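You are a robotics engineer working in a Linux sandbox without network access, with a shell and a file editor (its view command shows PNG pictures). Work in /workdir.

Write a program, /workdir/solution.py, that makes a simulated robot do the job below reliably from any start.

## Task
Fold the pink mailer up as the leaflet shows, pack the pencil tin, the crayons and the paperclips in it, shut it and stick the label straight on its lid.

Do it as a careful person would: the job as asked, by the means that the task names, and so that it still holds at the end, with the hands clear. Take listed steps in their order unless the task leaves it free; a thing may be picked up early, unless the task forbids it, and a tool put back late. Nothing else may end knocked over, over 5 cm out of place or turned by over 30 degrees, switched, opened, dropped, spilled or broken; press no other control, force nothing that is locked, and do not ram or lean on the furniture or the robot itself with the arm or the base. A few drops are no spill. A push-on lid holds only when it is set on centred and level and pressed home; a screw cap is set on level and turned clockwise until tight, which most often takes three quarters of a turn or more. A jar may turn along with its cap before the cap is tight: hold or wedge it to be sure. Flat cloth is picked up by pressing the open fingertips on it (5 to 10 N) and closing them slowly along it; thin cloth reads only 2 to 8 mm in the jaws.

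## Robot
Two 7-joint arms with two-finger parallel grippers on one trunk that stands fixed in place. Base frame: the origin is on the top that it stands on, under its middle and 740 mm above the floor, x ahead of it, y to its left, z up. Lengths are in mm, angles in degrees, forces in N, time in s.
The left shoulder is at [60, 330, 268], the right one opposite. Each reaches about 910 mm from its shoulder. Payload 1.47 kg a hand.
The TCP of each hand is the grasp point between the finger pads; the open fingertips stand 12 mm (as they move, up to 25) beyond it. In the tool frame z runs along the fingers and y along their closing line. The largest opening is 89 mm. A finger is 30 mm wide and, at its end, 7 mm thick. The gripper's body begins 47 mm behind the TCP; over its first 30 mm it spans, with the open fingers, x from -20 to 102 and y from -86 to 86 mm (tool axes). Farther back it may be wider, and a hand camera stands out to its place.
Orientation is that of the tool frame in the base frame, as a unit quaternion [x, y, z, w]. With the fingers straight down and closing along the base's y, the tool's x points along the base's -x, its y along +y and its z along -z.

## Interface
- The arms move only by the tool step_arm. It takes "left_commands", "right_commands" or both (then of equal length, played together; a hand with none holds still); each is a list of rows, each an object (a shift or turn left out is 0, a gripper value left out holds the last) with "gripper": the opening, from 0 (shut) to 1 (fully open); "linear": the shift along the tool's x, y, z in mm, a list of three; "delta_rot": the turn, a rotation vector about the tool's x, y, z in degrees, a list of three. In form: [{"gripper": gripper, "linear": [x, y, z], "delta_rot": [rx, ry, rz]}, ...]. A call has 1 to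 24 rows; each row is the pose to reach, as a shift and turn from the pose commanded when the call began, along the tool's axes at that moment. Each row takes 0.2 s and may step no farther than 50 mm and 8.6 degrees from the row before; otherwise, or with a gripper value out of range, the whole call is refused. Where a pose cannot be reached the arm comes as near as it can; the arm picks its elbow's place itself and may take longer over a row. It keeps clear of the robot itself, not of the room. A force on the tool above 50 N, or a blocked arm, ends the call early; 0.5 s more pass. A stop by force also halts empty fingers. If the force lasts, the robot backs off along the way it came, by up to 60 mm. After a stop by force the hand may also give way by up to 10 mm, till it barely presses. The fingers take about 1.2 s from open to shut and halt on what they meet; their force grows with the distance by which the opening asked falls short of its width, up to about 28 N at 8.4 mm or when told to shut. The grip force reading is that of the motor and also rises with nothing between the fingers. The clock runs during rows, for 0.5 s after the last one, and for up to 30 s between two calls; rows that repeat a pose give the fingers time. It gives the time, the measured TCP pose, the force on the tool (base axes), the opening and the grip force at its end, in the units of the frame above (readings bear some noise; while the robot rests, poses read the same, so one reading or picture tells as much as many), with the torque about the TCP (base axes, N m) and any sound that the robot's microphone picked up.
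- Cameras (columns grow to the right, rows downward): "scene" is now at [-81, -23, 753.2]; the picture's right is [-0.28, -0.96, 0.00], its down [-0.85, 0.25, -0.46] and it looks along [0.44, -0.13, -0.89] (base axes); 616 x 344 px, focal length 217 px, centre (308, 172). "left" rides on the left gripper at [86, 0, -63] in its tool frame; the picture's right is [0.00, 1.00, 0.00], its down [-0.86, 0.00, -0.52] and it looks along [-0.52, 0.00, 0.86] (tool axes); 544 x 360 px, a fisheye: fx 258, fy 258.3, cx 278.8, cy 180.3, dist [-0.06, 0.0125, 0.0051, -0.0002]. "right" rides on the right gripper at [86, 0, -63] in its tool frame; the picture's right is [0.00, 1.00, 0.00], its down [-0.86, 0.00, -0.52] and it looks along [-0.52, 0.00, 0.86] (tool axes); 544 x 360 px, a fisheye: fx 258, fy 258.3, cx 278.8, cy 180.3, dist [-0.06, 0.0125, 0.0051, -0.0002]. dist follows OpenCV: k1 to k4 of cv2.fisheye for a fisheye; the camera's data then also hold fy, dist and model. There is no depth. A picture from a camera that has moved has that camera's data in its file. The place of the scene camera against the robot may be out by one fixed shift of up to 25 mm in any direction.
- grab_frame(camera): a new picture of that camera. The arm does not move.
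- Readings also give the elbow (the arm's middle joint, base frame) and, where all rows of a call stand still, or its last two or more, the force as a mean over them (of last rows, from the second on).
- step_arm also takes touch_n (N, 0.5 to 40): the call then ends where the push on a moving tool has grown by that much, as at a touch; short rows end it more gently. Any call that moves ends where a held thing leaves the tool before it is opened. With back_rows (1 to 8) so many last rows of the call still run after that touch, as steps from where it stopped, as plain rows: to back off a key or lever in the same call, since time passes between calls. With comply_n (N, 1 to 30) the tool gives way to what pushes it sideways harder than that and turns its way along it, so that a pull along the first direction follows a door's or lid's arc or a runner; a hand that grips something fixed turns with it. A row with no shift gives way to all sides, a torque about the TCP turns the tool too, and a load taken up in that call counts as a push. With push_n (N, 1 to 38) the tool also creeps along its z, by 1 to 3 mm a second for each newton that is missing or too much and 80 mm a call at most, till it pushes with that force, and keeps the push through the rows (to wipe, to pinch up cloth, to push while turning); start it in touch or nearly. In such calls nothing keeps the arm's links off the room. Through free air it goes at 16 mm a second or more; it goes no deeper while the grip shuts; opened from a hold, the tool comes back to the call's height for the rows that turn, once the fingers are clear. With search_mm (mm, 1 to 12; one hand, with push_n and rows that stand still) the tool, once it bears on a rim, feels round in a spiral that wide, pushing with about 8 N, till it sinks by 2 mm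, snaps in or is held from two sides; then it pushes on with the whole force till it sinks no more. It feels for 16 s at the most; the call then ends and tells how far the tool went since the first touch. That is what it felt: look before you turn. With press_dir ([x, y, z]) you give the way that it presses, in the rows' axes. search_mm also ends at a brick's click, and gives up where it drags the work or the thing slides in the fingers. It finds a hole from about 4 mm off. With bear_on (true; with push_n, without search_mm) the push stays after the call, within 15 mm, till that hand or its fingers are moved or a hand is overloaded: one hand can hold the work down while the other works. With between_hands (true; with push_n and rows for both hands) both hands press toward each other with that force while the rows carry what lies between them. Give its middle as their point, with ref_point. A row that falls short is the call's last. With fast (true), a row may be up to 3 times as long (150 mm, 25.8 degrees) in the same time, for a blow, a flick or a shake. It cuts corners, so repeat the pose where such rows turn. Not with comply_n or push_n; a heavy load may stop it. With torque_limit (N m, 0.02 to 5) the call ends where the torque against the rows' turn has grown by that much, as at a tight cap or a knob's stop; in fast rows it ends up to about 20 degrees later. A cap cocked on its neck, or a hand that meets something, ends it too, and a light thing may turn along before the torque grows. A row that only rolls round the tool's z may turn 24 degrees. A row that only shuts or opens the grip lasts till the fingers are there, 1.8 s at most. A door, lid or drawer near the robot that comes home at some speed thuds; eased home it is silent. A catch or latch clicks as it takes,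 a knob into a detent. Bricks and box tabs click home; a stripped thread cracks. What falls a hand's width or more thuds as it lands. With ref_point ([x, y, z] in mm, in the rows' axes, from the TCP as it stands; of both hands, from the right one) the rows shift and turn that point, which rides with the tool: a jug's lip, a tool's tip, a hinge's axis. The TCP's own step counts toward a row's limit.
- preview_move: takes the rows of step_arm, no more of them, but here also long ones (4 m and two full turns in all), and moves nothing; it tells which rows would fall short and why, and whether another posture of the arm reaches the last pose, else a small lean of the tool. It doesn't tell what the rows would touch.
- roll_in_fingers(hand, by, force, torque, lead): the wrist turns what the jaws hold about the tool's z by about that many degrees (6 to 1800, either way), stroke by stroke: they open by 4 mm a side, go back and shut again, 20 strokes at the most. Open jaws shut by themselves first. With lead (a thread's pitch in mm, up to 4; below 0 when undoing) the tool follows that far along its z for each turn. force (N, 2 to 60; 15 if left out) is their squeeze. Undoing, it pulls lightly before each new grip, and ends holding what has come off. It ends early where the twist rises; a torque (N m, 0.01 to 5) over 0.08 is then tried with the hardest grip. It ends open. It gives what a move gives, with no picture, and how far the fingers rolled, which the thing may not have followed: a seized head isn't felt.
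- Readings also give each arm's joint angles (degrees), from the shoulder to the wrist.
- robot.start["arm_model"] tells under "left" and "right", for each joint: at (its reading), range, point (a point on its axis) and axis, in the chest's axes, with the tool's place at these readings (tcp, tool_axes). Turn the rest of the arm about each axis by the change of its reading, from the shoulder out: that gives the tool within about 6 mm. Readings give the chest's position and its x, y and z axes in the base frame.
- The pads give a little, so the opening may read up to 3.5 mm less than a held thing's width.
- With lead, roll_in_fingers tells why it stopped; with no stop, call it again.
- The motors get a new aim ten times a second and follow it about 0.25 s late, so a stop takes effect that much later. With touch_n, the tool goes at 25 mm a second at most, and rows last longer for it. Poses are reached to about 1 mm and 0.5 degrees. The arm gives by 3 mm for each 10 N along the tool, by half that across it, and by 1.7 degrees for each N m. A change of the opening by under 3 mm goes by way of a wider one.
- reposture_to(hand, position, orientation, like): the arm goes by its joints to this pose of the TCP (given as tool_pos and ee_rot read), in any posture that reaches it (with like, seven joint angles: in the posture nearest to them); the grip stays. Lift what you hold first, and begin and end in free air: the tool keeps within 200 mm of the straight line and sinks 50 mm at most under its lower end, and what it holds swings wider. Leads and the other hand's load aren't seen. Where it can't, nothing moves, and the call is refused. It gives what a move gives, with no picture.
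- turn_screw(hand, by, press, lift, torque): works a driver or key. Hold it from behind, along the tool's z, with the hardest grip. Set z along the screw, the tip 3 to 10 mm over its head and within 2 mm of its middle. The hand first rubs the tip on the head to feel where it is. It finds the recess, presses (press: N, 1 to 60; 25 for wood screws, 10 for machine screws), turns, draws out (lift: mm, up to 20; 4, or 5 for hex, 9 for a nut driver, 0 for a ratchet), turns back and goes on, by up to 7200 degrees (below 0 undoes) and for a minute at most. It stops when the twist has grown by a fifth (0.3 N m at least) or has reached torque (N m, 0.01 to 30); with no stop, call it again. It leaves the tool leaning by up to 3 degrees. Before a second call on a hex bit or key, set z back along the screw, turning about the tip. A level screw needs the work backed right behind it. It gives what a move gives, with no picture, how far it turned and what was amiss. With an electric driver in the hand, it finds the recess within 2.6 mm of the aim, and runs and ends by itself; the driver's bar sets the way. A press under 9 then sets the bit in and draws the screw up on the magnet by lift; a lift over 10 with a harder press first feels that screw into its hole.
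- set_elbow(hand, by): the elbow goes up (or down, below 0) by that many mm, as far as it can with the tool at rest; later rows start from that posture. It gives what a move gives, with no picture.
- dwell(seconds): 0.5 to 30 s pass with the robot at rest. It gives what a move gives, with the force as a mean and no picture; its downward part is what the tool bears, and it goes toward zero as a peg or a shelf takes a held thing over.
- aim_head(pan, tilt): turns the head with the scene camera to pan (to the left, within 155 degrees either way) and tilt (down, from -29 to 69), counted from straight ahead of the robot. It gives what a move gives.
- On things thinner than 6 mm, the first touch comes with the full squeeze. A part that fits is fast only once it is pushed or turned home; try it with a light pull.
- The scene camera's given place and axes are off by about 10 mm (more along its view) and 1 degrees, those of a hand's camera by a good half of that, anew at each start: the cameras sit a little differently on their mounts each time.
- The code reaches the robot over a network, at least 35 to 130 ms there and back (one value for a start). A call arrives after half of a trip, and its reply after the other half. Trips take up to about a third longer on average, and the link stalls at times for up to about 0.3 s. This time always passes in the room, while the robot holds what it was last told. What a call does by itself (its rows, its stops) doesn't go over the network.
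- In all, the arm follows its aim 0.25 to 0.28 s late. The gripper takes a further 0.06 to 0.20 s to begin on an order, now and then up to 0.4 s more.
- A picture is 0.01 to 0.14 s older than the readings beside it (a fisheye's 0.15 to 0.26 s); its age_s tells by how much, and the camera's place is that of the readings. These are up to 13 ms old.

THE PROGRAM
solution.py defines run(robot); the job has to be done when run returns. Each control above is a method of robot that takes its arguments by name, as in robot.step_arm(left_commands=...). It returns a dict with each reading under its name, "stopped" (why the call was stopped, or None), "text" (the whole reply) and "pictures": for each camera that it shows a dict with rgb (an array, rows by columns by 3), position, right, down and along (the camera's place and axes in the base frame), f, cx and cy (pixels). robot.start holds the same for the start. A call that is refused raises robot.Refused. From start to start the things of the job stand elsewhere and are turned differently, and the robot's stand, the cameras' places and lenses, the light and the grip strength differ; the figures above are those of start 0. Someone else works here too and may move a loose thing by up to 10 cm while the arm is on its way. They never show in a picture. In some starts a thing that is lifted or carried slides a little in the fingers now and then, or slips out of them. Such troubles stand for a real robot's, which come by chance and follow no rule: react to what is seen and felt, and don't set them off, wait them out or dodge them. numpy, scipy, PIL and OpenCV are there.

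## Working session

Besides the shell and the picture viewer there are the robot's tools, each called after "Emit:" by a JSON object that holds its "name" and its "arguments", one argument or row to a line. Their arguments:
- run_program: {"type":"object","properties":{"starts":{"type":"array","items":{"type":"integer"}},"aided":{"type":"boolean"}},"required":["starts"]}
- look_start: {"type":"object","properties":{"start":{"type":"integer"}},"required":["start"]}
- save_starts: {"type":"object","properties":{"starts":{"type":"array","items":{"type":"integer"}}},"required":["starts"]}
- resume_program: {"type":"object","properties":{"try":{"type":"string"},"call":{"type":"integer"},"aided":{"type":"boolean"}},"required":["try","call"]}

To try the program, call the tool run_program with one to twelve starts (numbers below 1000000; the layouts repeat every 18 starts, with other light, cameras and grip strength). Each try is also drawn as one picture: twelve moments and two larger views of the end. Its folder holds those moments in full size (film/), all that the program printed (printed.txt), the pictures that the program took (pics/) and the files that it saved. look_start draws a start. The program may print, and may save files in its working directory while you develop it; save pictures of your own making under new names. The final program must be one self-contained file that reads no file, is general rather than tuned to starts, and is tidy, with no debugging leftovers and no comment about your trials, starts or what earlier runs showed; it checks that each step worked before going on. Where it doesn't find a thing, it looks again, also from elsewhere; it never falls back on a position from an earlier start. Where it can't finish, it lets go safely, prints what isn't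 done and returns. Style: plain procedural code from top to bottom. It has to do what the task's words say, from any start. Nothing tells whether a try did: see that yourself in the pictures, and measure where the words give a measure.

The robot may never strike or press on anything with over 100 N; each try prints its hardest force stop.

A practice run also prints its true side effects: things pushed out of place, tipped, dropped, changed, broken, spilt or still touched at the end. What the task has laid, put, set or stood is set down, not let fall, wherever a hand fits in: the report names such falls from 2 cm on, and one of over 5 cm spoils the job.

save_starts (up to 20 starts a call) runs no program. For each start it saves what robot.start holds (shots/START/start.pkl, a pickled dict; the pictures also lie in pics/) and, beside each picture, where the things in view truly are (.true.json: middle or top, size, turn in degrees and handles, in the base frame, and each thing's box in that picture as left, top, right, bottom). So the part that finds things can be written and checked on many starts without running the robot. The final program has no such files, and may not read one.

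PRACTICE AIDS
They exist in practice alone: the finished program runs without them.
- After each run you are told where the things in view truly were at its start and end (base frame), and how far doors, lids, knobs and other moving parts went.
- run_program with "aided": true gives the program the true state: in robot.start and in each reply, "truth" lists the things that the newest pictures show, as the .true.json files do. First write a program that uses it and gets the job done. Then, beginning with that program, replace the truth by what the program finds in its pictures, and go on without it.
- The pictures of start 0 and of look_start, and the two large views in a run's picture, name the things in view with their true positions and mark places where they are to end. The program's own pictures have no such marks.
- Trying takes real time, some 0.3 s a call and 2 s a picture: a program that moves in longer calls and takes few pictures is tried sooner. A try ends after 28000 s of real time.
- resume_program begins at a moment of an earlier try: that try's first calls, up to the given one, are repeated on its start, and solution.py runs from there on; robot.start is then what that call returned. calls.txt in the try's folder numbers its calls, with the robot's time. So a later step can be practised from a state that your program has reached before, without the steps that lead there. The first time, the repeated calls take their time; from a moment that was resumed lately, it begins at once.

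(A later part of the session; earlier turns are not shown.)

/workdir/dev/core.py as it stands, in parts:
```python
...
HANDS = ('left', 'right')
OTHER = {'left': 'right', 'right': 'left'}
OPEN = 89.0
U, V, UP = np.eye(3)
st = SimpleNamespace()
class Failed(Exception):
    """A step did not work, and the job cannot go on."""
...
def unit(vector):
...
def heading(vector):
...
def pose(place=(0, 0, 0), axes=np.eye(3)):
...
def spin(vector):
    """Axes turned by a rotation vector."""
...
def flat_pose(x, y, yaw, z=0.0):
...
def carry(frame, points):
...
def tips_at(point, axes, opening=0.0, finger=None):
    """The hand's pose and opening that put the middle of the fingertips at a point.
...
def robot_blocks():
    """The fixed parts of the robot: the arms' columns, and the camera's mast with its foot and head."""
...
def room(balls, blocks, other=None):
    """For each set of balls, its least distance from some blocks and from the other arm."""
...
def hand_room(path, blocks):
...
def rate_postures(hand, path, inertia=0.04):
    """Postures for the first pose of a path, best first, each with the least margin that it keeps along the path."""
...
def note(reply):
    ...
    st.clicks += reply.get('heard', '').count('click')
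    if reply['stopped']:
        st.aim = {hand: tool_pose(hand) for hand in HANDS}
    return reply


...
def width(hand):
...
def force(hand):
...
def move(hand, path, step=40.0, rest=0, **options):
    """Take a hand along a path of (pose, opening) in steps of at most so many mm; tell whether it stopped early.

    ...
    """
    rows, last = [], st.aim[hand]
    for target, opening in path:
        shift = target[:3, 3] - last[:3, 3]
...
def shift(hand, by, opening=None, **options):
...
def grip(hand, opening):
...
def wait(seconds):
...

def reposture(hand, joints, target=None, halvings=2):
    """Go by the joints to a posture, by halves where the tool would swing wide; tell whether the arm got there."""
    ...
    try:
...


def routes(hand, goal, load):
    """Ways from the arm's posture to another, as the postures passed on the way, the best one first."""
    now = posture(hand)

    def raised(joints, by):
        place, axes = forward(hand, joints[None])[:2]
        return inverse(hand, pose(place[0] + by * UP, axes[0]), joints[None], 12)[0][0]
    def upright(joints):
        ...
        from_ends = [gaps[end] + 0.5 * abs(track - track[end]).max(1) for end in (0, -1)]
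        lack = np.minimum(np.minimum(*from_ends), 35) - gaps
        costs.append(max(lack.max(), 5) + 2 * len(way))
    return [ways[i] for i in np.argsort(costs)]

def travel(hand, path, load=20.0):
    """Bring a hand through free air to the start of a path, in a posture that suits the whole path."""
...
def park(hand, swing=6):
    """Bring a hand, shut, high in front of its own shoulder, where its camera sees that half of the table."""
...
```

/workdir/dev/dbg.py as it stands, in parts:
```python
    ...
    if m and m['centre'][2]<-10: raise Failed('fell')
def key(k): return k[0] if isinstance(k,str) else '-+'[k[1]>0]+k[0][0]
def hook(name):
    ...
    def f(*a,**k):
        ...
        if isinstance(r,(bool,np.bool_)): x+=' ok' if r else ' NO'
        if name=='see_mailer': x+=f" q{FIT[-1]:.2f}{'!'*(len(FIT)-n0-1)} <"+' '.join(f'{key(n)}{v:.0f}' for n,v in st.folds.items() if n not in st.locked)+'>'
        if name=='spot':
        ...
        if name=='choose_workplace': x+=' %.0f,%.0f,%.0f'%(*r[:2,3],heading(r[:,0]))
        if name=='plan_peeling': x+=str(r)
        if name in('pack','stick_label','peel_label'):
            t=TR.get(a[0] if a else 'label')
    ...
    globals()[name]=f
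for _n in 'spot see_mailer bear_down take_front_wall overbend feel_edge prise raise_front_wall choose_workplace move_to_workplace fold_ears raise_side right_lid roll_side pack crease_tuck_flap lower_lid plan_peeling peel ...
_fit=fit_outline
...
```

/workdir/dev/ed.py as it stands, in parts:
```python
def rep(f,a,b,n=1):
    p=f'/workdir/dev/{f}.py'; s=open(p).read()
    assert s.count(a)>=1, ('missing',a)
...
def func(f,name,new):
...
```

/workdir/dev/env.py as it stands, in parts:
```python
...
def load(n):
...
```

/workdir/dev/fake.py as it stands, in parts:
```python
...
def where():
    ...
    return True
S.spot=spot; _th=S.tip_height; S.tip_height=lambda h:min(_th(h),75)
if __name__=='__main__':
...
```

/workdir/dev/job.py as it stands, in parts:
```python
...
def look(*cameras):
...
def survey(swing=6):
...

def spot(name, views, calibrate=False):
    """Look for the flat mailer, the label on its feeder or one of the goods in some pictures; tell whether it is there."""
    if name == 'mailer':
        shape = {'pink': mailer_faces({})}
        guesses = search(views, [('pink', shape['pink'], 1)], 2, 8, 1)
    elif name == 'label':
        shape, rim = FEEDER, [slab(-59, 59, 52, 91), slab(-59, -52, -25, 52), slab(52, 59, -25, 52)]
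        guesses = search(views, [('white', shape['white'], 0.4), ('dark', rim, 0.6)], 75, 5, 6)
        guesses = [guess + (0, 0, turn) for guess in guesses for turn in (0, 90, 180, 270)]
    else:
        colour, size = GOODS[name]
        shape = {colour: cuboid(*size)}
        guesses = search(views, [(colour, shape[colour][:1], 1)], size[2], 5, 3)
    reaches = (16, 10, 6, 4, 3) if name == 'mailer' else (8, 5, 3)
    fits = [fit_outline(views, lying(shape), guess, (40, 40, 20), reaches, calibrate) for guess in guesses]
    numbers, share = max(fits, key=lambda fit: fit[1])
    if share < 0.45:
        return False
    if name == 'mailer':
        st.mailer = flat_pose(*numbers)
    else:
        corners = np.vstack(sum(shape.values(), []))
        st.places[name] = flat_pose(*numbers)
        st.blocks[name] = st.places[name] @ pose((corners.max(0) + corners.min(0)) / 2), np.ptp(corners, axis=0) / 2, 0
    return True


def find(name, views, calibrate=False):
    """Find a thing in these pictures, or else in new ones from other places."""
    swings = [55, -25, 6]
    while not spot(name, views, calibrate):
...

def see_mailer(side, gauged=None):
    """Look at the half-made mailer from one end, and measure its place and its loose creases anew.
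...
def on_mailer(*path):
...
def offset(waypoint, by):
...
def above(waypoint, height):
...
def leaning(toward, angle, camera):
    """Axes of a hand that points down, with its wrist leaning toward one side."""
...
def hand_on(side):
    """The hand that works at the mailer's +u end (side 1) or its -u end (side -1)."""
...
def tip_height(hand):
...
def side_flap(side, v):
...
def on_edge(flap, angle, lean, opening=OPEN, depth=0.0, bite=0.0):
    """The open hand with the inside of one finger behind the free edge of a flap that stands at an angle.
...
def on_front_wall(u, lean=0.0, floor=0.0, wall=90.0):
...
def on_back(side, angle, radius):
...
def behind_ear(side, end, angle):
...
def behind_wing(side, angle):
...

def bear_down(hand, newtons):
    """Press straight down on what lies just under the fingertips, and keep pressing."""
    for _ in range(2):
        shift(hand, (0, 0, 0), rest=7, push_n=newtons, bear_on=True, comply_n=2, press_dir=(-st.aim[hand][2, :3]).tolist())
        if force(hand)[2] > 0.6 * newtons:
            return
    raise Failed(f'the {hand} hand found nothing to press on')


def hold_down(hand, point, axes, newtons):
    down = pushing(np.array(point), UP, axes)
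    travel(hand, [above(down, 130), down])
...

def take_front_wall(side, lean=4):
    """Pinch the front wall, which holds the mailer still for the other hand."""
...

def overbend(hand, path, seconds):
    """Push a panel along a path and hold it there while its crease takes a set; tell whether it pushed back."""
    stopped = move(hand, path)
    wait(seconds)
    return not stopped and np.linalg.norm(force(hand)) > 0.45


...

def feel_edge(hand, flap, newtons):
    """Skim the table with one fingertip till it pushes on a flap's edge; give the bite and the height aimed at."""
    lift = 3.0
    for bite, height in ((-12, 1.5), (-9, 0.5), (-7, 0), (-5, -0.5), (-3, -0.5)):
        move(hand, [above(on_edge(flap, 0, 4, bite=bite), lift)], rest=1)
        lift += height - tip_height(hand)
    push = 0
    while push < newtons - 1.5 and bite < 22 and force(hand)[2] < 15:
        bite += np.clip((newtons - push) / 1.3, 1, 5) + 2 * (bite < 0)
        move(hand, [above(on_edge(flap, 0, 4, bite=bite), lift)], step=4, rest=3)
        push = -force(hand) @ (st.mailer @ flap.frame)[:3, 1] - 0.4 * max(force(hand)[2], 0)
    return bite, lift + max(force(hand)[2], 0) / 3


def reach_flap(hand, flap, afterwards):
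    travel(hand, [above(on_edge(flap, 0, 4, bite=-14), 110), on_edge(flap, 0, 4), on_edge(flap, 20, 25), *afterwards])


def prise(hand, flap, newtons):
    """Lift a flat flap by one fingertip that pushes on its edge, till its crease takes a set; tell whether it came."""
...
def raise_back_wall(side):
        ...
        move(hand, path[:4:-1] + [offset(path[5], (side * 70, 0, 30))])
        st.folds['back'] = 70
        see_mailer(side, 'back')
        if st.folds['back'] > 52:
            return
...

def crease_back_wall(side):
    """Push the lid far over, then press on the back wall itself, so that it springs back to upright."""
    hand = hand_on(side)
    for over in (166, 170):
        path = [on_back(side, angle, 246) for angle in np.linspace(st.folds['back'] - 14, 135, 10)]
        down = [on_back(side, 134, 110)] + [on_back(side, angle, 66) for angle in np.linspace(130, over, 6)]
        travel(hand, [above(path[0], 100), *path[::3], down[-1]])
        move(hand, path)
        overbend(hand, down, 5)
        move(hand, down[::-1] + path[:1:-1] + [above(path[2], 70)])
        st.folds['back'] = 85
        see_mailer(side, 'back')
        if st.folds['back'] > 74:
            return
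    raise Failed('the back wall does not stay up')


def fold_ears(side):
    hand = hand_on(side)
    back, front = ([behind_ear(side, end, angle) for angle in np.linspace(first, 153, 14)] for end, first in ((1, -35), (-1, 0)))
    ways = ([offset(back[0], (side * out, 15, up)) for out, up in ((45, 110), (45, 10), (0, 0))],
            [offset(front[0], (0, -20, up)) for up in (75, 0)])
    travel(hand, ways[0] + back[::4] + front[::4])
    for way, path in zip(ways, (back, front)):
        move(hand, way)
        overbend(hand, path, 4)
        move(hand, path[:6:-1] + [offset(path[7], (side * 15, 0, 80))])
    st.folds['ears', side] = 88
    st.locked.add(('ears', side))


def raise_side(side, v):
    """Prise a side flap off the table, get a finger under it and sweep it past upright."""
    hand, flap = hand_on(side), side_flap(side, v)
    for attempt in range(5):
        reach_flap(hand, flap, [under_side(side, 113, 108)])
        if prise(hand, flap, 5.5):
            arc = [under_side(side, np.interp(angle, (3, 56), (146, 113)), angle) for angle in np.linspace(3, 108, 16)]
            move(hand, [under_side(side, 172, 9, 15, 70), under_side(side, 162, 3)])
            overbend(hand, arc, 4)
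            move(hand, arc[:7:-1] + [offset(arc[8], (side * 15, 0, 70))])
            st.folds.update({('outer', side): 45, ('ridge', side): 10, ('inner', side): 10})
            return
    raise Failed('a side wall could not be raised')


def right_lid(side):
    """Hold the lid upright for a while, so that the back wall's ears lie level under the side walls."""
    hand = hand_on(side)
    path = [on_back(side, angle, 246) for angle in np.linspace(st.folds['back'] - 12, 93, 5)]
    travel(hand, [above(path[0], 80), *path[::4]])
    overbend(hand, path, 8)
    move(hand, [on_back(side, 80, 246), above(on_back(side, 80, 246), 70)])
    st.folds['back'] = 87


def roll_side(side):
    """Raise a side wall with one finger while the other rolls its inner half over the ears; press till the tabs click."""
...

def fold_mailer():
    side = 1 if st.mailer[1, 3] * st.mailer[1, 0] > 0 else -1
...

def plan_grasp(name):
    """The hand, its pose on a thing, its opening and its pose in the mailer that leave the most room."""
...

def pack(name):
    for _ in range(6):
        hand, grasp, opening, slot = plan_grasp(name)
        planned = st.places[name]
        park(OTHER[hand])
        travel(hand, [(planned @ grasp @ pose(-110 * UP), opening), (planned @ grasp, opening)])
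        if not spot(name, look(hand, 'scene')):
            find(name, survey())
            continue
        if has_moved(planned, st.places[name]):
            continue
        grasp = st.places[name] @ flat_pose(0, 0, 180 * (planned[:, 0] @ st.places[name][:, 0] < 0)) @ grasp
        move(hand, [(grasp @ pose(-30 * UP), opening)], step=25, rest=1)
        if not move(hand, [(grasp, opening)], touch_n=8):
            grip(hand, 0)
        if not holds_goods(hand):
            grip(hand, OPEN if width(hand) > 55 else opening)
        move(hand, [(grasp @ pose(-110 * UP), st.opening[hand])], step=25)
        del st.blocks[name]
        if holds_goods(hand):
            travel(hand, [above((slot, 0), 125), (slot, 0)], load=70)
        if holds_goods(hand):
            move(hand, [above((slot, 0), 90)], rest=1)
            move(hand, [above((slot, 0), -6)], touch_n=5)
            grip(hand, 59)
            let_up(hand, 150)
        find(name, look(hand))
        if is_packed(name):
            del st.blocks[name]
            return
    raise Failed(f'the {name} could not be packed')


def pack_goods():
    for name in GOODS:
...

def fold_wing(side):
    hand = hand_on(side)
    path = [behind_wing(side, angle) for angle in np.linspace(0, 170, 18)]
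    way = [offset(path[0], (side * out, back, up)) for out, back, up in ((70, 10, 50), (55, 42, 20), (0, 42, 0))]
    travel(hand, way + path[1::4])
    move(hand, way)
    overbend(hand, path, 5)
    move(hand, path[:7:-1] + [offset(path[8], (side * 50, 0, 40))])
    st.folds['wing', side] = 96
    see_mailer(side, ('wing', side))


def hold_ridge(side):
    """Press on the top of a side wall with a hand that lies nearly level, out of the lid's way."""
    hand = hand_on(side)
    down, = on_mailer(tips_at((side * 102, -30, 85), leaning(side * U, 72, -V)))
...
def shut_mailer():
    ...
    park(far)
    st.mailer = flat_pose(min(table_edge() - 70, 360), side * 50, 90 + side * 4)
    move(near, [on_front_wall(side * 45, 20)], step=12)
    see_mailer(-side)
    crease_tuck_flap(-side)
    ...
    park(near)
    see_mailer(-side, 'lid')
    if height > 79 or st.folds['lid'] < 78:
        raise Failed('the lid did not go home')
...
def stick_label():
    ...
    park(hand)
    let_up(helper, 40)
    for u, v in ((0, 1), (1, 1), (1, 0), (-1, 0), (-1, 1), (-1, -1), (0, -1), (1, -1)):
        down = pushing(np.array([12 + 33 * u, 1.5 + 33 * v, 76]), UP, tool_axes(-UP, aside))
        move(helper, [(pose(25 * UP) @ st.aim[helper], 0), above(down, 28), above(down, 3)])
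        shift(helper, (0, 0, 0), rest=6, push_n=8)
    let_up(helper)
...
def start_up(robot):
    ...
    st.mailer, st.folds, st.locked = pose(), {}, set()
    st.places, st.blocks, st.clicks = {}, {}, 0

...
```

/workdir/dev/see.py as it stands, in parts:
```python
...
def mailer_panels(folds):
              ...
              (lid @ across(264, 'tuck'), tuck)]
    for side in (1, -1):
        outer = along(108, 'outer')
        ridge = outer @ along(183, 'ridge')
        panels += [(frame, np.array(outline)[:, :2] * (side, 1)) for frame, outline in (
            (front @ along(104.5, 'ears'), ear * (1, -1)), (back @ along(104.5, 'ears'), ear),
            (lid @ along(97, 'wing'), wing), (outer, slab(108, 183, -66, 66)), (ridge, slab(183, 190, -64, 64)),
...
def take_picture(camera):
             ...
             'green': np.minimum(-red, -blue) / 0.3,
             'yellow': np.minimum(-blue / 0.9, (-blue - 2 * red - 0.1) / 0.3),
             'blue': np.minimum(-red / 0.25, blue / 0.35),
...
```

```bash
cd /workdir && cat > /tmp/e.py <<'E'
import sys; sys.path.insert(0,'/workdir/dev'); from ed import *
rep('see',"""    for side in (1, -1):
        outer = along""","""    for side in (1, -1):
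        outer = along""")
rep('see',"(front @ along(104.5, 'ears'), ear * (1, -1)), (back @ along(104.5, 'ears'), ear),","(front @ along(104.5, 'front ear'), ear * (1, -1)), (back @ along(104.5, 'back ear'), ear),")
rep('see',"'yellow': np.minimum(-blue / 0.9, (-blue - 2 * red - 0.1) / 0.3),","'yellow': np.minimum.reduce([-blue / 0.9, (-blue - 2 * red - 0.1) / 0.3, (red + 0.15) / 0.15]),")
func('job','spot','''
def spot(name, views, calibrate=False):
    """Look for the flat mailer, the label on its feeder or one of the goods in some pictures; tell whether it is there."""
    turns, reaches = (0,), (8, 5, 3)
    if name == 'mailer':
        shape, reaches = {'pink': mailer_faces({})}, (16, 10, 6, 4, 3)
        guesses = search(views, [('pink', shape['pink'], 1)], 2, 8, 1)
    elif name == 'label':
        shape, turns = FEEDER, (0, 90, 180, 270)
        rim = [slab(-59, 59, 52, 91), slab(-59, -52, -25, 52), slab(52, 59, -25, 52)]
        guesses = search(views, [('white', shape['white'], 0.4), ('dark', rim, 0.6)], 75, 5, 6)
    else:
        colour, size = GOODS[name]
        shape = {colour: cuboid(*size)}
        guesses = search(views, [(colour, shape[colour][:1], 1)], size[2], 5, 3)
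    for guess in guesses:
        fits = [fit_outline(views, lying(shape), guess + (0, 0, turn), (40, 40, 20), reaches, calibrate) for turn in turns]
        numbers, share = max(fits, key=lambda fit: fit[1])
        if share > 0.45:
            break
    else:
        return False
    if name == 'mailer':
        st.mailer = flat_pose(*numbers)
    else:
        corners = np.vstack(sum(shape.values(), []))
        st.places[name] = flat_pose(*numbers)
        st.blocks[name] = st.places[name] @ pose((corners.max(0) + corners.min(0)) / 2), np.ptp(corners, axis=0) / 2, 0
    return True
''')
func('job','see_mailer','''
def see_mailer(side, *gauged):
    """Look at the half-made mailer from one end, and measure its place and its loose creases anew.

    The gauged creases are first sought over their whole range; the least of their angles is given.
    """
    hand, outward = hand_on(side), unit(side * U - 0.8 * V)
    loose = [name for name in st.folds if name not in st.locked]

    def model(numbers):
        return lying({'pink': mailer_faces({**st.folds, **dict(zip(loose, numbers[3:]))})})(numbers[:3])

    def covered(name, angle):
        faces = [carry(st.mailer, face) for face in mailer_faces({**folds, name: angle})]
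        overlap = sum(np.sum(silhouette(view, faces) * (view.looks['pink'] - 0.35)) for view in views[:2])
        return overlap - 3 * abs(angle - st.folds[name])

    for lean, height, reach in ((20, 240, 12), (5, 310, 30)):
        travel(hand, on_mailer(tips_at((side * 175, -85, height), leaning(outward, lean, outward))))
        views, folds = look(hand, 'scene', OTHER[hand]), dict(st.folds)
        for name in gauged:
            folds[name] = max(range(-28, 125, 4), key=lambda angle: covered(name, angle))
        guess = [*st.mailer[:2, 3], heading(st.mailer[:, 0])] + [folds[name] for name in loose]
        numbers, share = fit_outline(views, model, guess, [20, 20, 8] + [4] * len(loose), (reach, 8, 5, 3))
        if share > 0.55 - reach / 200:
            st.mailer = flat_pose(*numbers[:3])
            st.folds.update(zip(loose, numbers[3:]))
            return min([st.folds[name] for name in gauged], default=None)
    raise Failed('the mailer does not look as it should')
''')
# holding
rep('core',"""    rows, last = [], st.aim[hand]
""","""    st.bearing.pop(hand, None)
    rows, last = [], st.aim[hand]
""")
rep('core',"""        if reply['stopped']:
            if 'held thing'""","""        if reply['stopped']:
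            if force(OTHER[hand])[2] < st.bearing.get(OTHER[hand], -np.inf) / 2:
                bear_down(OTHER[hand], st.bearing[OTHER[hand]])
            if 'held thing'""")
func('job','bear_down','')
rep('core',"def reposture(",'''def bear_down(hand, newtons):
    """Press straight down on what lies just under the fingertips, and keep pressing."""
    for _ in range(2):
        shift(hand, (0, 0, 0), rest=7, push_n=newtons, bear_on=True, comply_n=2, press_dir=(-st.aim[hand][2, :3]).tolist())
        if force(hand)[2] > 0.6 * newtons:
            st.bearing[hand] = newtons
            return
    raise Failed(f'the {hand} hand found nothing to press on')


def reposture(''')
rep('job',"st.places, st.blocks, st.clicks = {}, {}, 0","st.places, st.blocks, st.bearing, st.clicks = {}, {}, {}, 0")
func('job','feel_edge','''
def feel_edge(hand, flap, newtons):
    """Skim the table with one fingertip till it pushes on a flap's edge; give the bite and the height aimed at."""
    lift = 3.0
    for bite, height in ((-11, 2), (-8, 1), (-5, 0)):
        move(hand, [above(on_edge(flap, 0, 4, bite=bite), lift)], rest=1)
        lift += height - tip_height(hand)
    for bite in np.linspace(-4, -2, 6):
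        move(hand, [above(on_edge(flap, 0, 4, bite=bite), lift)], rest=3)
        if force(hand)[2] > 1.8 or tip_height(hand) < -2:
            break
        lift -= 0.9
    push = 0
    while push < newtons - 1.5 and bite < 22 and force(hand)[2] < 15:
        bite += np.clip((newtons - push) / 1.3, 1, 5)
        move(hand, [above(on_edge(flap, 0, 4, bite=bite), lift)], step=2, rest=3)
        push = -force(hand) @ (st.mailer @ flap.frame)[:3, 1] - 0.4 * max(force(hand)[2], 0)
    return bite, lift + max(force(hand)[2], 0) / 3
''')
func('job','overbend','''
def overbend(hand, path, seconds):
    """Push a panel along a path and hold it there while its crease takes a set."""
    move(hand, path)
    wait(seconds)
''')
rep('job',"""        st.folds['back'] = 70
        see_mailer(side, 'back')
        if st.folds['back'] > 52:""","""        st.folds['back'] = 68
        if see_mailer(side, 'back') > 52:""")
func('job','crease_back_wall','''
def crease_back_wall(side):
    """Push the lid far over, then press on the back wall itself, so that it springs back to upright."""
    hand = hand_on(side)
    for _ in range(3):
        path = [on_back(side, angle, 246) for angle in np.linspace(st.folds['back'] - 14, 135, 10)]
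        path += [on_back(side, 134, 110), on_back(side, 130, 66), on_back(side, 140, 66)]
        travel(hand, [above(path[0], 100), *path[::3], on_back(side, 160, 66)])
        move(hand, path)
        for angle in range(145, 167, 3):
            move(hand, [on_back(side, angle, 66)], rest=5)
            if np.linalg.norm(force(hand)) > 36:
                break
        wait(4)
        move(hand, path[:1:-1] + [above(path[2], 70)])
        st.folds.update({'back': 91, 'front': 72, ('back ear', 1): -24, ('back ear', -1): -24})
        if see_mailer(side, 'back') > 86:
            return
    raise Failed('the back wall does not stay up')
''')
func('job','fold_ears','''
def fold_ears(side):
    hand, ears = hand_on(side), [('back ear', side), ('front ear', side)]
    for _ in range(3):
        back, front = ([behind_ear(side, end, angle) for angle in np.linspace(first, 152, 14)] for end, first in ((1, -44), (-1, 0)))
        ways = ([offset(back[0], (side * out, 15, up)) for out, up in ((50, 110), (50, 10), (0, 0))],
                [offset(front[0], (0, -24, up)) for up in (75, 0)])
        travel(hand, ways[0] + back[::4] + front[::4])
        for way, path in zip(ways, (back, front)):
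            move(hand, way)
            overbend(hand, path, 4)
            move(hand, path[:6:-1] + [offset(path[7], (side * 15, 0, 80))])
        st.folds.update(dict.fromkeys(ears, 88), back=78)
        if see_mailer(side, 'back', *ears) > 60:
            return
    raise Failed('the ears could not be folded in')
''')
func('job','raise_side','''
def raise_side(side, v):
    """Prise a side flap off the table, get a finger under it and sweep it past upright."""
    hand, flap = hand_on(side), side_flap(side, v)
    for _ in range(5):
        reach_flap(hand, flap, [under_side(side, 113, 108)])
        if prise(hand, flap, 5.5):
            arc = [under_side(side, np.interp(angle, (3, 56), (146, 113)), angle) for angle in np.linspace(3, 108, 16)]
            move(hand, [under_side(side, 172, 9, 15, 70), under_side(side, 162, 3)])
            overbend(hand, arc, 4)
            move(hand, arc[:7:-1] + [offset(arc[8], (side * 15, 0, 70))])
            st.folds.update({('outer', side): 45, ('ridge', side): 10, ('inner', side): 10})
        else:
            let_up(hand)
            st.folds['outer', side] = 0
        if see_mailer(side, ('outer', side)) > 28:
            return
    raise Failed('a side wall could not be raised')
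''')
func('job','right_lid','''
def right_lid(side):
    """Set the back wall all but upright: its ears then lie under the side walls' tops, and the lid's wings behind them."""
    hand = hand_on(side)
    path = [on_back(side, angle, 246) for angle in np.linspace(min(st.folds['back'], 80) - 12, 89.5, 5)]
    travel(hand, [above(path[0], 80), *path[::4]])
    overbend(hand, path, 3)
    move(hand, [on_back(side, 85, 246), above(on_back(side, 85, 246), 60)])
    st.folds['back'] = 88
''')
func('job','roll_side','''
def press_tabs_home(side):
    """Squeeze a rolled side wall, then press on its top with the palm; tell whether its tabs clicked."""
    hand, clicks = hand_on(side), st.clicks
    grip(hand, 0)
    if width(hand) < 24:
        move(hand, [astride_side(side, 110, z, 0, 12) for z in (13, 13, 13, 11, 9)], rest=2)
        for newtons in (15, 28):
            if st.clicks == clicks:
                shift(hand, (0, 0, 0), rest=10, push_n=newtons)


def roll_side(side):
    """Raise a side wall with one finger while the other rolls its inner half over the ears, till its tabs click."""
    hand, clicks = hand_on(side), st.clicks
    for attempt in range(4):
        if attempt or ('outer', -side) not in st.locked:
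            right_lid(side)
        way = [astride_side(side, 280, 130, 25, 64), astride_side(side, 275, 60, 45, 64)]
        path = [astride_side(side, 110, *row) for row in ((58, 45, 64), (54, 15, 62), (48, 5, 60), (36, 0, 56), (29, 0, 50),
                                                          (23, 0, 42), (18, 0, 32), (14, 0, 24), (13, 0, 18), (13, 0, 12))]
        travel(hand, way + path[::9])
        move(hand, way)
        for stretch in range(0, len(path), 2):
            move(hand, path[stretch:stretch + 2], step=12, rest=2)
        if st.clicks == clicks:
            press_tabs_home(side)
        if st.clicks > clicks:
            move(hand, [astride_side(side, 114, z, 0, 19) for z in (10, 12, 16, 30)], rest=2)
            creases = [(name, side) for name in ('outer', 'ridge', 'inner', 'front ear', 'back ear')]
            st.folds.update(dict.fromkeys(creases, 90))
            st.locked.update(creases)
            return
        move(hand, [above(waypoint, 6) for waypoint in path[:0:-1] for _ in range(3)])
        let_up(hand)
        st.folds.update({('ridge', side): 25, ('inner', side): 62})
        see_mailer(side, ('outer', side), 'back')
    raise Failed('the tabs of a side wall did not click home')
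''')
rep('job','with the palm; tell whether its tabs clicked.','with the palm.')
func('job','fold_mailer','''
def draw_in(side):
    """Slide the mailer by the wall that a hand holds to a place between the arms, well on the table."""
    place = flat_pose(min(table_edge() - 70, 360), side * 50, 90 + side * 4)
    move(hand_on(side), moved_to(place, [(st.aim[hand_on(side)], 0)]), step=12)
    st.mailer = place


def fold_mailer():
    side = 1 if st.mailer[1, 3] * st.mailer[1, 0] > 0 else -1
    near, far = hand_on(side), hand_on(-side)
    workplace = raise_front_wall(side)
    park(far)
    move_to_workplace(side, workplace)
    break_long_creases(side)
    raise_back_wall(-side)
    crease_back_wall(-side)
    fold_ears(-side)
    hold_flap(-side)
    let_up(near)
    fold_ears(side)
    raise_side(side, 0)
    take_front_wall(side)
    let_up(far)
    raise_side(-side, -34)
    roll_side(-side)
    grip(far, 0)
    leave_front_wall(side)
    roll_side(side)
    grip(near, 0)
    grip(far, 30)
    let_up(far)
    park(far)
    draw_in(side)
    grip(near, 30)
    let_up(near)
    see_mailer(side)
''')
rep('job',"""    st.mailer = flat_pose(min(table_edge() - 70, 360), side * 50, 90 + side * 4)
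    move(near, [on_front_wall(side * 45, 20)], step=12)
""","    draw_in(side)\n")
# packing
func('job','plan_grasp','''
def obstacles(name):
    """All that the hand must keep off when it takes a thing, with the berth that the robot gives its own feet and shoulders."""
    shoulders = [st.chest + st.model[hand]['point'][0] for hand in HANDS]
    berths = [(pose(place), 0, 84) for shoulder in shoulders for place in (shoulder * (1, 1, 0.15), shoulder + 50 * V)]
    return robot_blocks() + berths + mailer_blocks() + [block for other, block in st.blocks.items() if other != name]


def plan_grasp(name, caution):
    """The hand, its pose on a thing, its opening and its pose in the mailer that leave the most room.

    A thing that can only be taken by one end is first to be drawn into the clear, and has no pose in the mailer yet.
    """
    place, others, overhang = st.places[name], obstacles(name), GOODS[name][1][0] / 2 - 10
    options = sorted((abs(lean - 12) / 3 + abs(twist) / 3 + abs(roll) + 15 * (along > 0), end + twist, lean, roll, along)
                     for end in (0, 180) for twist, along in ((0, 0), (-22, 0), (22, 0), (0, overhang))
                     for lean in (12, 2, 19, 28, 40)[:4 + (along > 0)] for roll in (0, -7, 7))
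    best = -np.inf, None
    for hand in sorted(HANDS, key=lambda hand: np.linalg.norm(place[:3, 3] - st.model[hand]['point'][0])):
        margins = [rate_postures(hand, [above((slot, 0), 120), (slot, 0)])[1][0] for slot in slots_for(name, 12)]
        for cost, turn, lean, roll, along in options:
            grasp, opening = flat_pose(0, 0, turn) @ pose(along * U) @ holding(lean, roll), 66 if turn % 180 == 0 else 80
            path = [(place @ grasp @ pose(-back * UP), opening) for back in (110, 0)]
            score = min(25 + 6 * (hand_room(path, others) - caution), max(margins), 35) - cost
            if score > best[0]:
                postures, ratings = rate_postures(hand, path)
                score = min(score, ratings[0] - cost - 10 * (postures[0, 5] < 0))
            if score > best[0]:
                best = score, (hand, grasp, opening, None if along else slots_for(name, lean)[np.argmax(margins)])
    return best[1]


def way_into_clear(name):
    ways = np.array([spin(UP * angle) @ (100 * U) for angle in range(0, 360, 15)])
    stops = st.places[name][:3, 3] + ways[:, None] * [[0.3], [0.6], [1]]
    gaps = np.minimum(room((stops, np.array([30, 50, 80])), obstacles(name)), table_room(stops[:, -1]) - 70)
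    return ways[np.argmax(gaps)]
''')
func('job','pack','''
def pack(name):
    for attempt in range(8):
        hand, grasp, opening, slot = plan_grasp(name, 1.5 * attempt)
        planned = st.places[name]
        park(OTHER[hand])
        travel(hand, [(planned @ grasp @ pose(-110 * UP), opening), (planned @ grasp, opening)])
        if not spot(name, look(hand, 'scene')):
            find(name, survey())
            continue
        if has_moved(planned, st.places[name]):
            continue
        grasp = st.places[name] @ flat_pose(0, 0, 180 * (planned[:, 0] @ st.places[name][:, 0] < 0)) @ grasp
        if not move(hand, [(grasp @ pose(-30 * UP), opening)], step=25, rest=1) and not move(hand, [(grasp, opening)], touch_n=8):
            grip(hand, 0)
        if slot is None and holds_goods(hand):
            shift(hand, way_into_clear(name), step=12, rest=1)
        if slot is None or not holds_goods(hand):
            grip(hand, OPEN if width(hand) > 55 else opening)
        move(hand, [(st.aim[hand] @ pose(-100 * UP), st.opening[hand])], step=25)
        del st.blocks[name]
        if holds_goods(hand):
            travel(hand, [above((slot, 0), 125), (slot, 0)], load=70)
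        if holds_goods(hand):
            move(hand, [above((slot, 0), 90)], rest=1)
            move(hand, [above((slot, 0), -6)], touch_n=5)
            grip(hand, 59)
            let_up(hand, 150)
        find(name, look(hand))
        if is_packed(name):
            del st.blocks[name]
            return
    raise Failed(f'the {name} could not be packed')
''')
rep('core',"""        lack = np.minimum(np.minimum(*from_ends), 35) - gaps
        costs.append(max(lack.max(), 5) + 2 * len(way))""","""        lack = np.minimum(np.minimum(*from_ends), 35) - gaps
        hazard = (load > 20) * (max(40 - table_room(places).min(), 0) / 3 + places[:, 2].max() / 15)
        costs.append(max(lack.max(), 5) + 2 * len(way) + hazard)""")
rep('core',"the best one first.\"\"\"\n    now","the best one first.\n\n    A load, given by its radius, is kept low and over the table.\n    \"\"\"\n    now")
# shutting
rep('job',"""    st.folds['wing', side] = 96
    see_mailer(side, ('wing', side))
""","")
func('job','fold_wing','''
def fold_wing(side):
    hand = hand_on(side)
    for _ in range(3):
        path = [behind_wing(side, angle) for angle in np.linspace(0, 170, 18)]
        way = [offset(path[0], (side * out, back, up)) for out, back, up in ((70, 10, 50), (55, 42, 20), (0, 42, 0))]
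        travel(hand, way + path[1::4])
        move(hand, way)
        overbend(hand, path, 5)
        move(hand, path[:7:-1] + [offset(path[8], (side * 50, 0, 40))])
        st.folds['wing', side] = 96
        if see_mailer(side, ('wing', side)) > 84:
            return
    raise Failed('a wing of the lid could not be folded in')
''')
rep('job',"""    see_mailer(-side, 'lid')
    if height > 79 or st.folds['lid'] < 78:""","""    if see_mailer(-side, 'lid') < 78 or height > 79:""")
rep('job',"""    let_up(helper, 40)
    for u, v in""","""    for u, v in""")
rep('job',"""        move(helper, [(pose(25 * UP) @ st.aim[helper], 0), above(down, 28), above(down, 3)])
        shift(helper, (0, 0, 0), rest=6, push_n=8)""","""        let_up(helper, 28)
        move(helper, [above(down, 24), above(down, 12), above(down, 6)], step=15)
        bear_down(helper, 7)""")
rep('dbg',"bear_down take_front","take_front")
rep('dbg',"def key(k): return k[0] if isinstance(k,str) else '-+'[k[1]>0]+k[0][0]","def key(k): return k[0] if isinstance(k,str) else '-+'[k[1]>0]+k[0][0]")
rep('dbg',"if name=='plan_peeling': x+=str(r)","if name=='plan_peeling': x+=str(r)\n        if name=='plan_grasp': x+=f' {r[0]} lean{np.degrees(np.arccos(-r[1][2,2])):.0f} {r[2]}'+' DRAW'*(r[3] is None)")
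rep('dbg',"plan_peeling peel_label","plan_grasp plan_peeling peel_label")
rep('dbg',"if n not in st.locked)+'>'","if n in a[1:])+'>'")
E
python /tmp/e.py; ./b core see job dbg; cat > /tmp/a.py <<'E'
import sys,time,glob; sys.path.insert(0,'/workdir/dev'); from lk import *
S.travel=lambda *a:None; S.D=lambda t:print(t,end=' | ')
for run in ('060_start5','060_start4','060_start7','060_start13','060_start14','060_start3'):
    EV,_=pickle.load(open(f'runs/{run}/ev.pkl','rb'))
    for e in EV:
        if e['tag'].startswith('see_m') and 170<e['t']<400:
            v=lk(run,e['n']); S.look=lambda *c:v; side=int(e['tag'].split()[1]); st.locked=set(); st.bearing={}
            T=e['truth']; nm={1:'right',-1:'left'}
            for s in (1,-1):
                a=st.folds.pop(('ears',s),None)
                if a or s==side: st.folds['front ear',s]=st.folds['back ear',s]=88
                else: st.folds['back ear',s]=-10
            try: S.see_mailer(side,'back',('back ear',side),('front ear',side))
            except Failed: print('FAILED',end=' ')
            print([round(T[n]['now']) for n in ('back wall',nm[side]+' back ear',nm[side]+' front ear')])
E
python /tmp/a.py
```

```text
21:25:20
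see_mailer 1 q0.81 <b65 +f88 +b1> | [67, 0, -1]
see_mailer 1 q0.83 <b84 +f-3 +b26> | [83, -20, -1]
see_mailer -1 q0.81 <b25 -f90 -b-1> | [27, -2, 100]
see_mailer 1 q0.73 <b28 +f88 +b87> | [30, 86, 1]
see_mailer -1 q0.78 <b68 -f88 -b1> | [66, 0, -1]
see_mailer -1 q0.82 <b92 -f-1 -b-21> | [90, -51, -1]
see_mailer 1 q0.85 <b77 +f88 +b88> | [77, 88, 89]
see_mailer -1 q0.90 <b78 -f88 -b88> | [79, 88, 87]
see_mailer -1 q0.80 <b64 -f88 -b2> | [67, 0, -1]
see_mailer -1 q0.84 <b94 -f-22 -b-25> | [93, -64, -1]
see_mailer 1 q0.85 <b78 +f88 +b88> | [78, 86, 87]
see_mailer -1 q0.77 <b63 -f88 -b88> | [81, 90, 91]
see_mailer -1 q0.81 <b29 -f88 -b1> | [27, 0, -1]
see_mailer -1 q0.82 <b68 -f88 -b-0> | [67, 0, -1]
see_mailer -1 q0.83 <b90 -f-4 -b-19> | [89, -46, -1]
see_mailer 1 q0.81 <b77 +f87 +b88> | [76, 86, 88]
see_mailer -1 q0.88 <b75 -f88 -b88> | [77, 92, 88]
see_mailer 1 q0.83 <b66 +f89 +b-0> | [66, 0, -1]
see_mailer 1 q0.68 <b93 +f-26 +b-25> | [92, -61, -1]
see_mailer -1 q0.82 <b76 -f87 -b88> | [76, 89, 86]
see_mailer 1 q0.81 <b74 +f88 +b88> | [77, 90, 86]
see_mailer -1 q0.78 <b65 -f88 -b2> | [66, 0, -1]
see_mailer -1 q0.88 <b93 -f-2 -b-24> | [92, -59, -1]
see_mailer 1 q0.76 <b73 +f86 +b89> | [73, 88, 85]
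see_mailer -1 q0.87 <b76 -f88 -b88> | [78, 91, 87]
```

```bash
cd /workdir && cat > /tmp/a.py <<'E'
import pickle,glob,numpy as np
for f in sorted(glob.glob('runs/0[56][09]*/ev.pkl')):
    try: EV,_=pickle.load(open(f,'rb'))
    except Exception: continue
    o=[]
    for i,e in enumerate(EV):
        if e['tag'].startswith('fold_ears'):
            for q in EV[i-2:i]: h=q['tag'].split()[1]; o.append(str(q['F'][h].round(2).tolist()).replace(' ',''))
    print(f[5:-7],*o)
E
python /tmp/a.py; ./f 3 4 12 13 8 17 0 10 | sed -E 's/[a-z]*@break_long[^ ]* //g; s/box@lower_lid[^ ]* //; s/plan_peeling[^)]*\)//'
```

```text
059_start0 [0.36,-0.57,0.54] [0.03,0.75,0.37] [-0.4,-0.6,0.65] [-0.46,0.51,0.02]
059_start14 [0.35,-0.72,0.61] [-0.03,0.46,0.47] [-0.64,-0.45,0.57] [-0.17,0.57,0.38]
059_start3
059_start4 [-0.69,-0.48,0.47] [-0.17,0.73,0.48]
060_start1 [11.23,0.07,0.15] [-0.1,-0.11,-0.04]
060_start13 [-0.24,-0.57,0.64] [-0.37,0.46,0.26] [0.87,-0.45,0.29] [0.18,0.57,0.48]
060_start14 [0.21,-0.91,0.49] [0.13,0.57,0.44] [-0.27,-0.77,0.68] [-0.21,0.54,0.38]
060_start3 [0.12,-1.0,0.3] [-0.16,0.54,0.39] [0.17,-0.72,0.69] [0.18,0.51,0.52]
060_start4 [-0.65,-0.68,-0.32] [-0.23,0.47,0.58] [0.22,-0.65,0.5] [0.06,0.55,0.41]
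060_start5 [0.8,-0.53,0.48] [0.09,-0.41,0.02] [0.04,0.02,0.01] [0.13,0.84,0.48]
060_start7 [-0.42,-0.57,0.6] [0.06,0.6,0.33] [0.81,-0.47,0.26] [0.12,0.69,0.38]
060_start8 [11.0,1.03,0.4] [0.11,-0.03,0.02]
0  |  | UP, outward)), 0)]) ~~~~~~^^^^^^^^^^^^^^^^^^^^^^^^^^^^^^^^^^^^^^^^^^^^^^^^^^^^^^^^^^^^^^^^^^^^^^^^^^^^^ File "/workdir/dev/fake.py", line 50, in tv return _tv(hand,path,load) File "/workdir/solution.py", line 391, in travel way = routes(hand, postures[0], load)[attempt] ~~~~~~^^^^^^^^^^^^^^^^^^^^^^^^^ File "/workdir/solution.py", line 375, in routes hazard = (load > 20) * (max(40 - table_room(places).min(), 0) / 3 + places[:, 2].max() / 15) ~~~~~~~~~~^^^^^^^^ File "/workdir/solution.py", line 650, in table_room return -(np.asarray(points)[..., :2] @ st.table[:, :2].T + st.table[:, 2]).max(-1) ^^^^^^^^ AttributeError: 'types.SimpleNamespace' object has no attribute 'table'  end 1 real 0 cpu 0
3  |  | UP, outward)), 0)]) ~~~~~~^^^^^^^^^^^^^^^^^^^^^^^^^^^^^^^^^^^^^^^^^^^^^^^^^^^^^^^^^^^^^^^^^^^^^^^^^^^^^ File "/workdir/dev/fake.py", line 50, in tv return _tv(hand,path,load) File "/workdir/solution.py", line 391, in travel way = routes(hand, postures[0], load)[attempt] ~~~~~~^^^^^^^^^^^^^^^^^^^^^^^^^ File "/workdir/solution.py", line 375, in routes hazard = (load > 20) * (max(40 - table_room(places).min(), 0) / 3 + places[:, 2].max() / 15) ~~~~~~~~~~^^^^^^^^ File "/workdir/solution.py", line 650, in table_room return -(np.asarray(points)[..., :2] @ st.table[:, :2].T + st.table[:, 2]).max(-1) ^^^^^^^^ AttributeError: 'types.SimpleNamespace' object has no attribute 'table'  end 1 real 0 cpu 0
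4  |  | UP, outward)), 0)]) ~~~~~~^^^^^^^^^^^^^^^^^^^^^^^^^^^^^^^^^^^^^^^^^^^^^^^^^^^^^^^^^^^^^^^^^^^^^^^^^^^^^ File "/workdir/dev/fake.py", line 50, in tv return _tv(hand,path,load) File "/workdir/solution.py", line 391, in travel way = routes(hand, postures[0], load)[attempt] ~~~~~~^^^^^^^^^^^^^^^^^^^^^^^^^ File "/workdir/solution.py", line 375, in routes hazard = (load > 20) * (max(40 - table_room(places).min(), 0) / 3 + places[:, 2].max() / 15) ~~~~~~~~~~^^^^^^^^ File "/workdir/solution.py", line 650, in table_room return -(np.asarray(points)[..., :2] @ st.table[:, :2].T + st.table[:, 2]).max(-1) ^^^^^^^^ AttributeError: 'types.SimpleNamespace' object has no attribute 'table'  end 1 real 0 cpu 0
8  |  | UP, outward)), 0)]) ~~~~~~^^^^^^^^^^^^^^^^^^^^^^^^^^^^^^^^^^^^^^^^^^^^^^^^^^^^^^^^^^^^^^^^^^^^^^^^^^^^^ File "/workdir/dev/fake.py", line 50, in tv return _tv(hand,path,load) File "/workdir/solution.py", line 391, in travel way = routes(hand, postures[0], load)[attempt] ~~~~~~^^^^^^^^^^^^^^^^^^^^^^^^^ File "/workdir/solution.py", line 375, in routes hazard = (load > 20) * (max(40 - table_room(places).min(), 0) / 3 + places[:, 2].max() / 15) ~~~~~~~~~~^^^^^^^^ File "/workdir/solution.py", line 650, in table_room return -(np.asarray(points)[..., :2] @ st.table[:, :2].T + st.table[:, 2]).max(-1) ^^^^^^^^ AttributeError: 'types.SimpleNamespace' object has no attribute 'table'  end 1 real 0 cpu 0
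10  |  | UP, outward)), 0)]) ~~~~~~^^^^^^^^^^^^^^^^^^^^^^^^^^^^^^^^^^^^^^^^^^^^^^^^^^^^^^^^^^^^^^^^^^^^^^^^^^^^^ File "/workdir/dev/fake.py", line 50, in tv return _tv(hand,path,load) File "/workdir/solution.py", line 391, in travel way = routes(hand, postures[0], load)[attempt] ~~~~~~^^^^^^^^^^^^^^^^^^^^^^^^^ File "/workdir/solution.py", line 375, in routes hazard = (load > 20) * (max(40 - table_room(places).min(), 0) / 3 + places[:, 2].max() / 15) ~~~~~~~~~~^^^^^^^^ File "/workdir/solution.py", line 650, in table_room return -(np.asarray(points)[..., :2] @ st.table[:, :2].T + st.table[:, 2]).max(-1) ^^^^^^^^ AttributeError: 'types.SimpleNamespace' object has no attribute 'table'  end 1 real 0 cpu 0
12  |  | UP, outward)), 0)]) ~~~~~~^^^^^^^^^^^^^^^^^^^^^^^^^^^^^^^^^^^^^^^^^^^^^^^^^^^^^^^^^^^^^^^^^^^^^^^^^^^^^ File "/workdir/dev/fake.py", line 50, in tv return _tv(hand,path,load) File "/workdir/solution.py", line 391, in travel way = routes(hand, postures[0], load)[attempt] ~~~~~~^^^^^^^^^^^^^^^^^^^^^^^^^ File "/workdir/solution.py", line 375, in routes hazard = (load > 20) * (max(40 - table_room(places).min(), 0) / 3 + places[:, 2].max() / 15) ~~~~~~~~~~^^^^^^^^ File "/workdir/solution.py", line 650, in table_room return -(np.asarray(points)[..., :2] @ st.table[:, :2].T + st.table[:, 2]).max(-1) ^^^^^^^^ AttributeError: 'types.SimpleNamespace' object has no attribute 'table'  end 1 real 0 cpu 0
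13  |  | UP, outward)), 0)]) ~~~~~~^^^^^^^^^^^^^^^^^^^^^^^^^^^^^^^^^^^^^^^^^^^^^^^^^^^^^^^^^^^^^^^^^^^^^^^^^^^^^ File "/workdir/dev/fake.py", line 50, in tv return _tv(hand,path,load) File "/workdir/solution.py", line 391, in travel way = routes(hand, postures[0], load)[attempt] ~~~~~~^^^^^^^^^^^^^^^^^^^^^^^^^ File "/workdir/solution.py", line 375, in routes hazard = (load > 20) * (max(40 - table_room(places).min(), 0) / 3 + places[:, 2].max() / 15) ~~~~~~~~~~^^^^^^^^ File "/workdir/solution.py", line 650, in table_room return -(np.asarray(points)[..., :2] @ st.table[:, :2].T + st.table[:, 2]).max(-1) ^^^^^^^^ AttributeError: 'types.SimpleNamespace' object has no attribute 'table'  end 1 real 0 cpu 0
17  |  | UP, outward)), 0)]) ~~~~~~^^^^^^^^^^^^^^^^^^^^^^^^^^^^^^^^^^^^^^^^^^^^^^^^^^^^^^^^^^^^^^^^^^^^^^^^^^^^^ File "/workdir/dev/fake.py", line 50, in tv return _tv(hand,path,load) File "/workdir/solution.py", line 391, in travel way = routes(hand, postures[0], load)[attempt] ~~~~~~^^^^^^^^^^^^^^^^^^^^^^^^^ File "/workdir/solution.py", line 375, in routes hazard = (load > 20) * (max(40 - table_room(places).min(), 0) / 3 + places[:, 2].max() / 15) ~~~~~~~~~~^^^^^^^^ File "/workdir/solution.py", line 650, in table_room return -(np.asarray(points)[..., :2] @ st.table[:, :2].T + st.table[:, 2]).max(-1) ^^^^^^^^ AttributeError: 'types.SimpleNamespace' object has no attribute 'table'  end 1 real 0 cpu 0
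```

```bash
cd /workdir && cat > /tmp/e.py <<'E'
import sys; sys.path.insert(0,'/workdir/dev'); from ed import *
rep('core',"hazard = (load > 20) * (max(40 - table_room(places).min(), 0) / 3 + places[:, 2].max() / 15)","hazard = max(40 - table_room(places).min(), 0) / 3 + places[:, 2].max() / 15 if load > 20 else 0")
func('job','overbend','''
def overbend(hand, path, seconds):
    """Push a panel along a path and hold it there while its crease takes a set; give its force, in the mailer's axes."""
    move(hand, path)
    wait(seconds)
    return force(hand) @ st.mailer[:3, :3]
''')
func('job','fold_ears','''
def fold_ears(side):
    hand = hand_on(side)
    for _ in range(3):
        back, front = ([behind_ear(side, end, angle) for angle in np.linspace(first, 152, 14)] for end, first in ((1, -44), (-1, 0)))
        ways = ([offset(back[0], (side * out, 15, up)) for out, up in ((50, 110), (50, 10), (0, 0))],
                [offset(front[0], (0, -24, up)) for up in (75, 0)])
        travel(hand, ways[0] + back[::4] + front[::4])
        pushes = []
        for name, end, way, path in zip(('back ear', 'front ear'), (1, -1), ways, (back, front)):
            move(hand, way)
            pushes.append(-end * overbend(hand, path, 4)[1])
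            move(hand, path[:6:-1] + [offset(path[7], (side * 15, 0, 80))])
            st.folds.update({(name, side): 88, 'back': 78})
        if see_mailer(side, 'back') > 55 and min(pushes) > 0.2:
            return
    raise Failed('the ears could not be folded in')
''')
rep('fake','[-700:]','[-200:]')
rep('fake',"S.spot=spot;","S.spot=spot; _ob=S.overbend; CN=[0]\ndef ob(*a):\n    _ob(*a); f=sys._getframe(1); return np.array([0,-f.f_locals.get('end',1),0.])\nS.overbend=ob;")
rep('fake',"'tv')","'tv','ob')")
E
python /tmp/e.py; ./b core see job dbg; ./f 3 4 12 13 8 17 0 10 | sed -E 's/[a-z]*@break_long[^ ]* //g; s/box@lower_lid[^ ]* //; s/plan_peeling[^)]*\)//; s/plan_grasp //g'
```

```text
21:27:57
0 choose_workplace -1 380,-115,95 fold_ears:1132L=-0f fold_ears:1132R=16 pack:1321R=25f  | robot@crease_back_wall:1113L=11 | end 688 real 26 cpu 26
3 choose_workplace 1 380,160,90 fold_ears:1132R=17 fold_ears:1132L=14 pack:1321R=25f  | box@pack:1321L=5 box@pack:1321R=4 robot@pack:1321R=-51 arm@pack:1321R=7 robot@pack:1337R=-62 arm@pack:1337R=-14 | end 684 real 28 cpu 28
4 choose_workplace 1 396,205,100 fold_ears:1132L=21f  | | end 712 real 26 cpu 26
8 choose_workplace -1 348,-115,95 reach_flap<raise_front_wall:1045R=17 crease_back_wall:1112L=10 fold_ears:1132L=-10f fold_ears:1132R=20f fold_wing:1383R=12  | robot@raise_back_wall:1097L=1 robot@crease_back_wall:1112L=1 robot@crease_back_wall:1113L=-6 miss@crease_back_wall:1119L=-84 | end 678 real 31 cpu 31
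10 choose_workplace 1 396,205,100 fold_ears:1132L=20f  | robot@pack:1321R=8 robot@pack:1328R=-5 robot@pack:1329R=8 robot@pack:1334R=3 robot@pack:1337R=12 | end 705 real 25 cpu 25
12 choose_workplace 1 380,160,90 fold_ears:1132R=17 fold_ears:1132L=14  | box@pack:1321L=5 robot@pack:1321L=-39 robot@pack:1337L=-46 box@pack:1337L=-20 | end 691 real 26 cpu 26
13 choose_workplace 1 396,190,95 hold_down<raise_front_wall:1044R=25f reach_flap<raise_front_wall:1045L=18 fold_ears:1132L=15  | arm@park<fold_mailer:1223R=11 arm@pack:1337L=7 | end 707 real 26 cpu 26
17 choose_workplace 1 396,175,95 fold_ears:1132L=11  | robot@pack:1321L=6 robot@pack:1334L=8 robot@pack:1337L=-21 | end 698 real 27 cpu 27
```

```bash
cd /workdir && cat > /tmp/e.py <<'E'
import sys; sys.path.insert(0,'/workdir/dev'); from ed import *
rep('fake',"    return _tv(hand,path,load)","    if os.environ.get('V') and os.environ['V'] in (lambda:where())(): OUT.append(f\"\\n{n}  {hand[0]} {path[0][0][:3,3].round()} cam{S.heading(path[0][0][:,0]):.0f} lean{np.degrees(np.arccos(-path[0][0][2,2])):.0f} {q[0].round()} m{m[0]:.0f}\".replace('.','').replace('  ',' '))\n    return _tv(hand,path,load)")
E
python /tmp/e.py; V=pack:13 ./f 3 12 17 13 | grep -v "lean0" | cut -c1-110 | grep cam
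```

```text
3 l [ 132 -177 128] cam113 lean28 [  9  19  72 135 -67  24 -111] m45 
3 r [ -62 -184 128] cam-160 lean28 [ 51 -58  78 145 -148 -62  79] m25 
3 r [ 366 -314 137] cam-35 lean12 [ -0 -17 -1 149  8 58 29] m41 
3 r [361 19 158] cam4 lean12 [ 4 13 44 116 -1 63 44] m45 
3 r [368 65 178] cam96 lean18 [ 54 22  0 94 -4 81 -40] m45 plan_peeling ('left', 1, 24, 1) | miss@break_long_c
12 l [ -25 -187 128] cam162 lean28 [ -8 -45 108 115  19  49 -103] m34 
12 l [ 222 -181 137] cam3 lean12 [ 68 21  0 105 13 59 64] m45 
12 l [ 369 -155 137] cam34 lean12 [ 12 36 51 99 -18 58 100] m43 
12 l [354 81 158] cam4 lean12 [122 -30 -80 132 -22 64 61] m45 
12 l [361 19 158] cam4 lean12 [ -1  5 44 123  6 61 44] m45 
12 l [370 37 178] cam-88 lean18 [ 42  8  4 113 -5 76 -39] m45 plan_peeling ('left', 1, 24, 1) | miss@break_lon
13 l [ 174 -237 137] cam-5 lean12 [74 29 0 93 12 63 64] m45 plan_peeling ('left', 1, 24, 1) | arm@park<fold_ma
13 l [ 252 -208 137] cam172 lean12 [ 75  21  -1 106 -14  48 -105] m45 
13 l [ 322 -187 128] cam-100 lean28 [ 69 50 -0 59 -14 95 -29] m45 
13 l [354 81 158] cam4 lean12 [-31 -10 65 132 18 63 28] m43 
13 l [364 19 159] cam4 lean19 [ 40  8 -0 118 14 69 36] m45 
17 l [ -7 -183 139] cam76 lean14 [ 32  23  70 124 -43  42 -154] m21 
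17 l [ 238 -135 128] cam179 lean28 [ 77 10  1 125 -40 45 -74] m45 
17 l [ 249 -234 137] cam6 lean12 [68 32 -0 89 13 64 67] m45 
17 l [354 81 158] cam4 lean12 [-31 -10 65 132 18 63 28] m43 
17 l [361 19 158] cam4 lean12 [ 2  5 41 123  6 61 43] m45 
17 l [370 37 178] cam-88 lean18 [ 48  8 -2 113 -4 76 -40] m45 plan_peeling ('left', 1, 24, 1) | miss@break_lon
```

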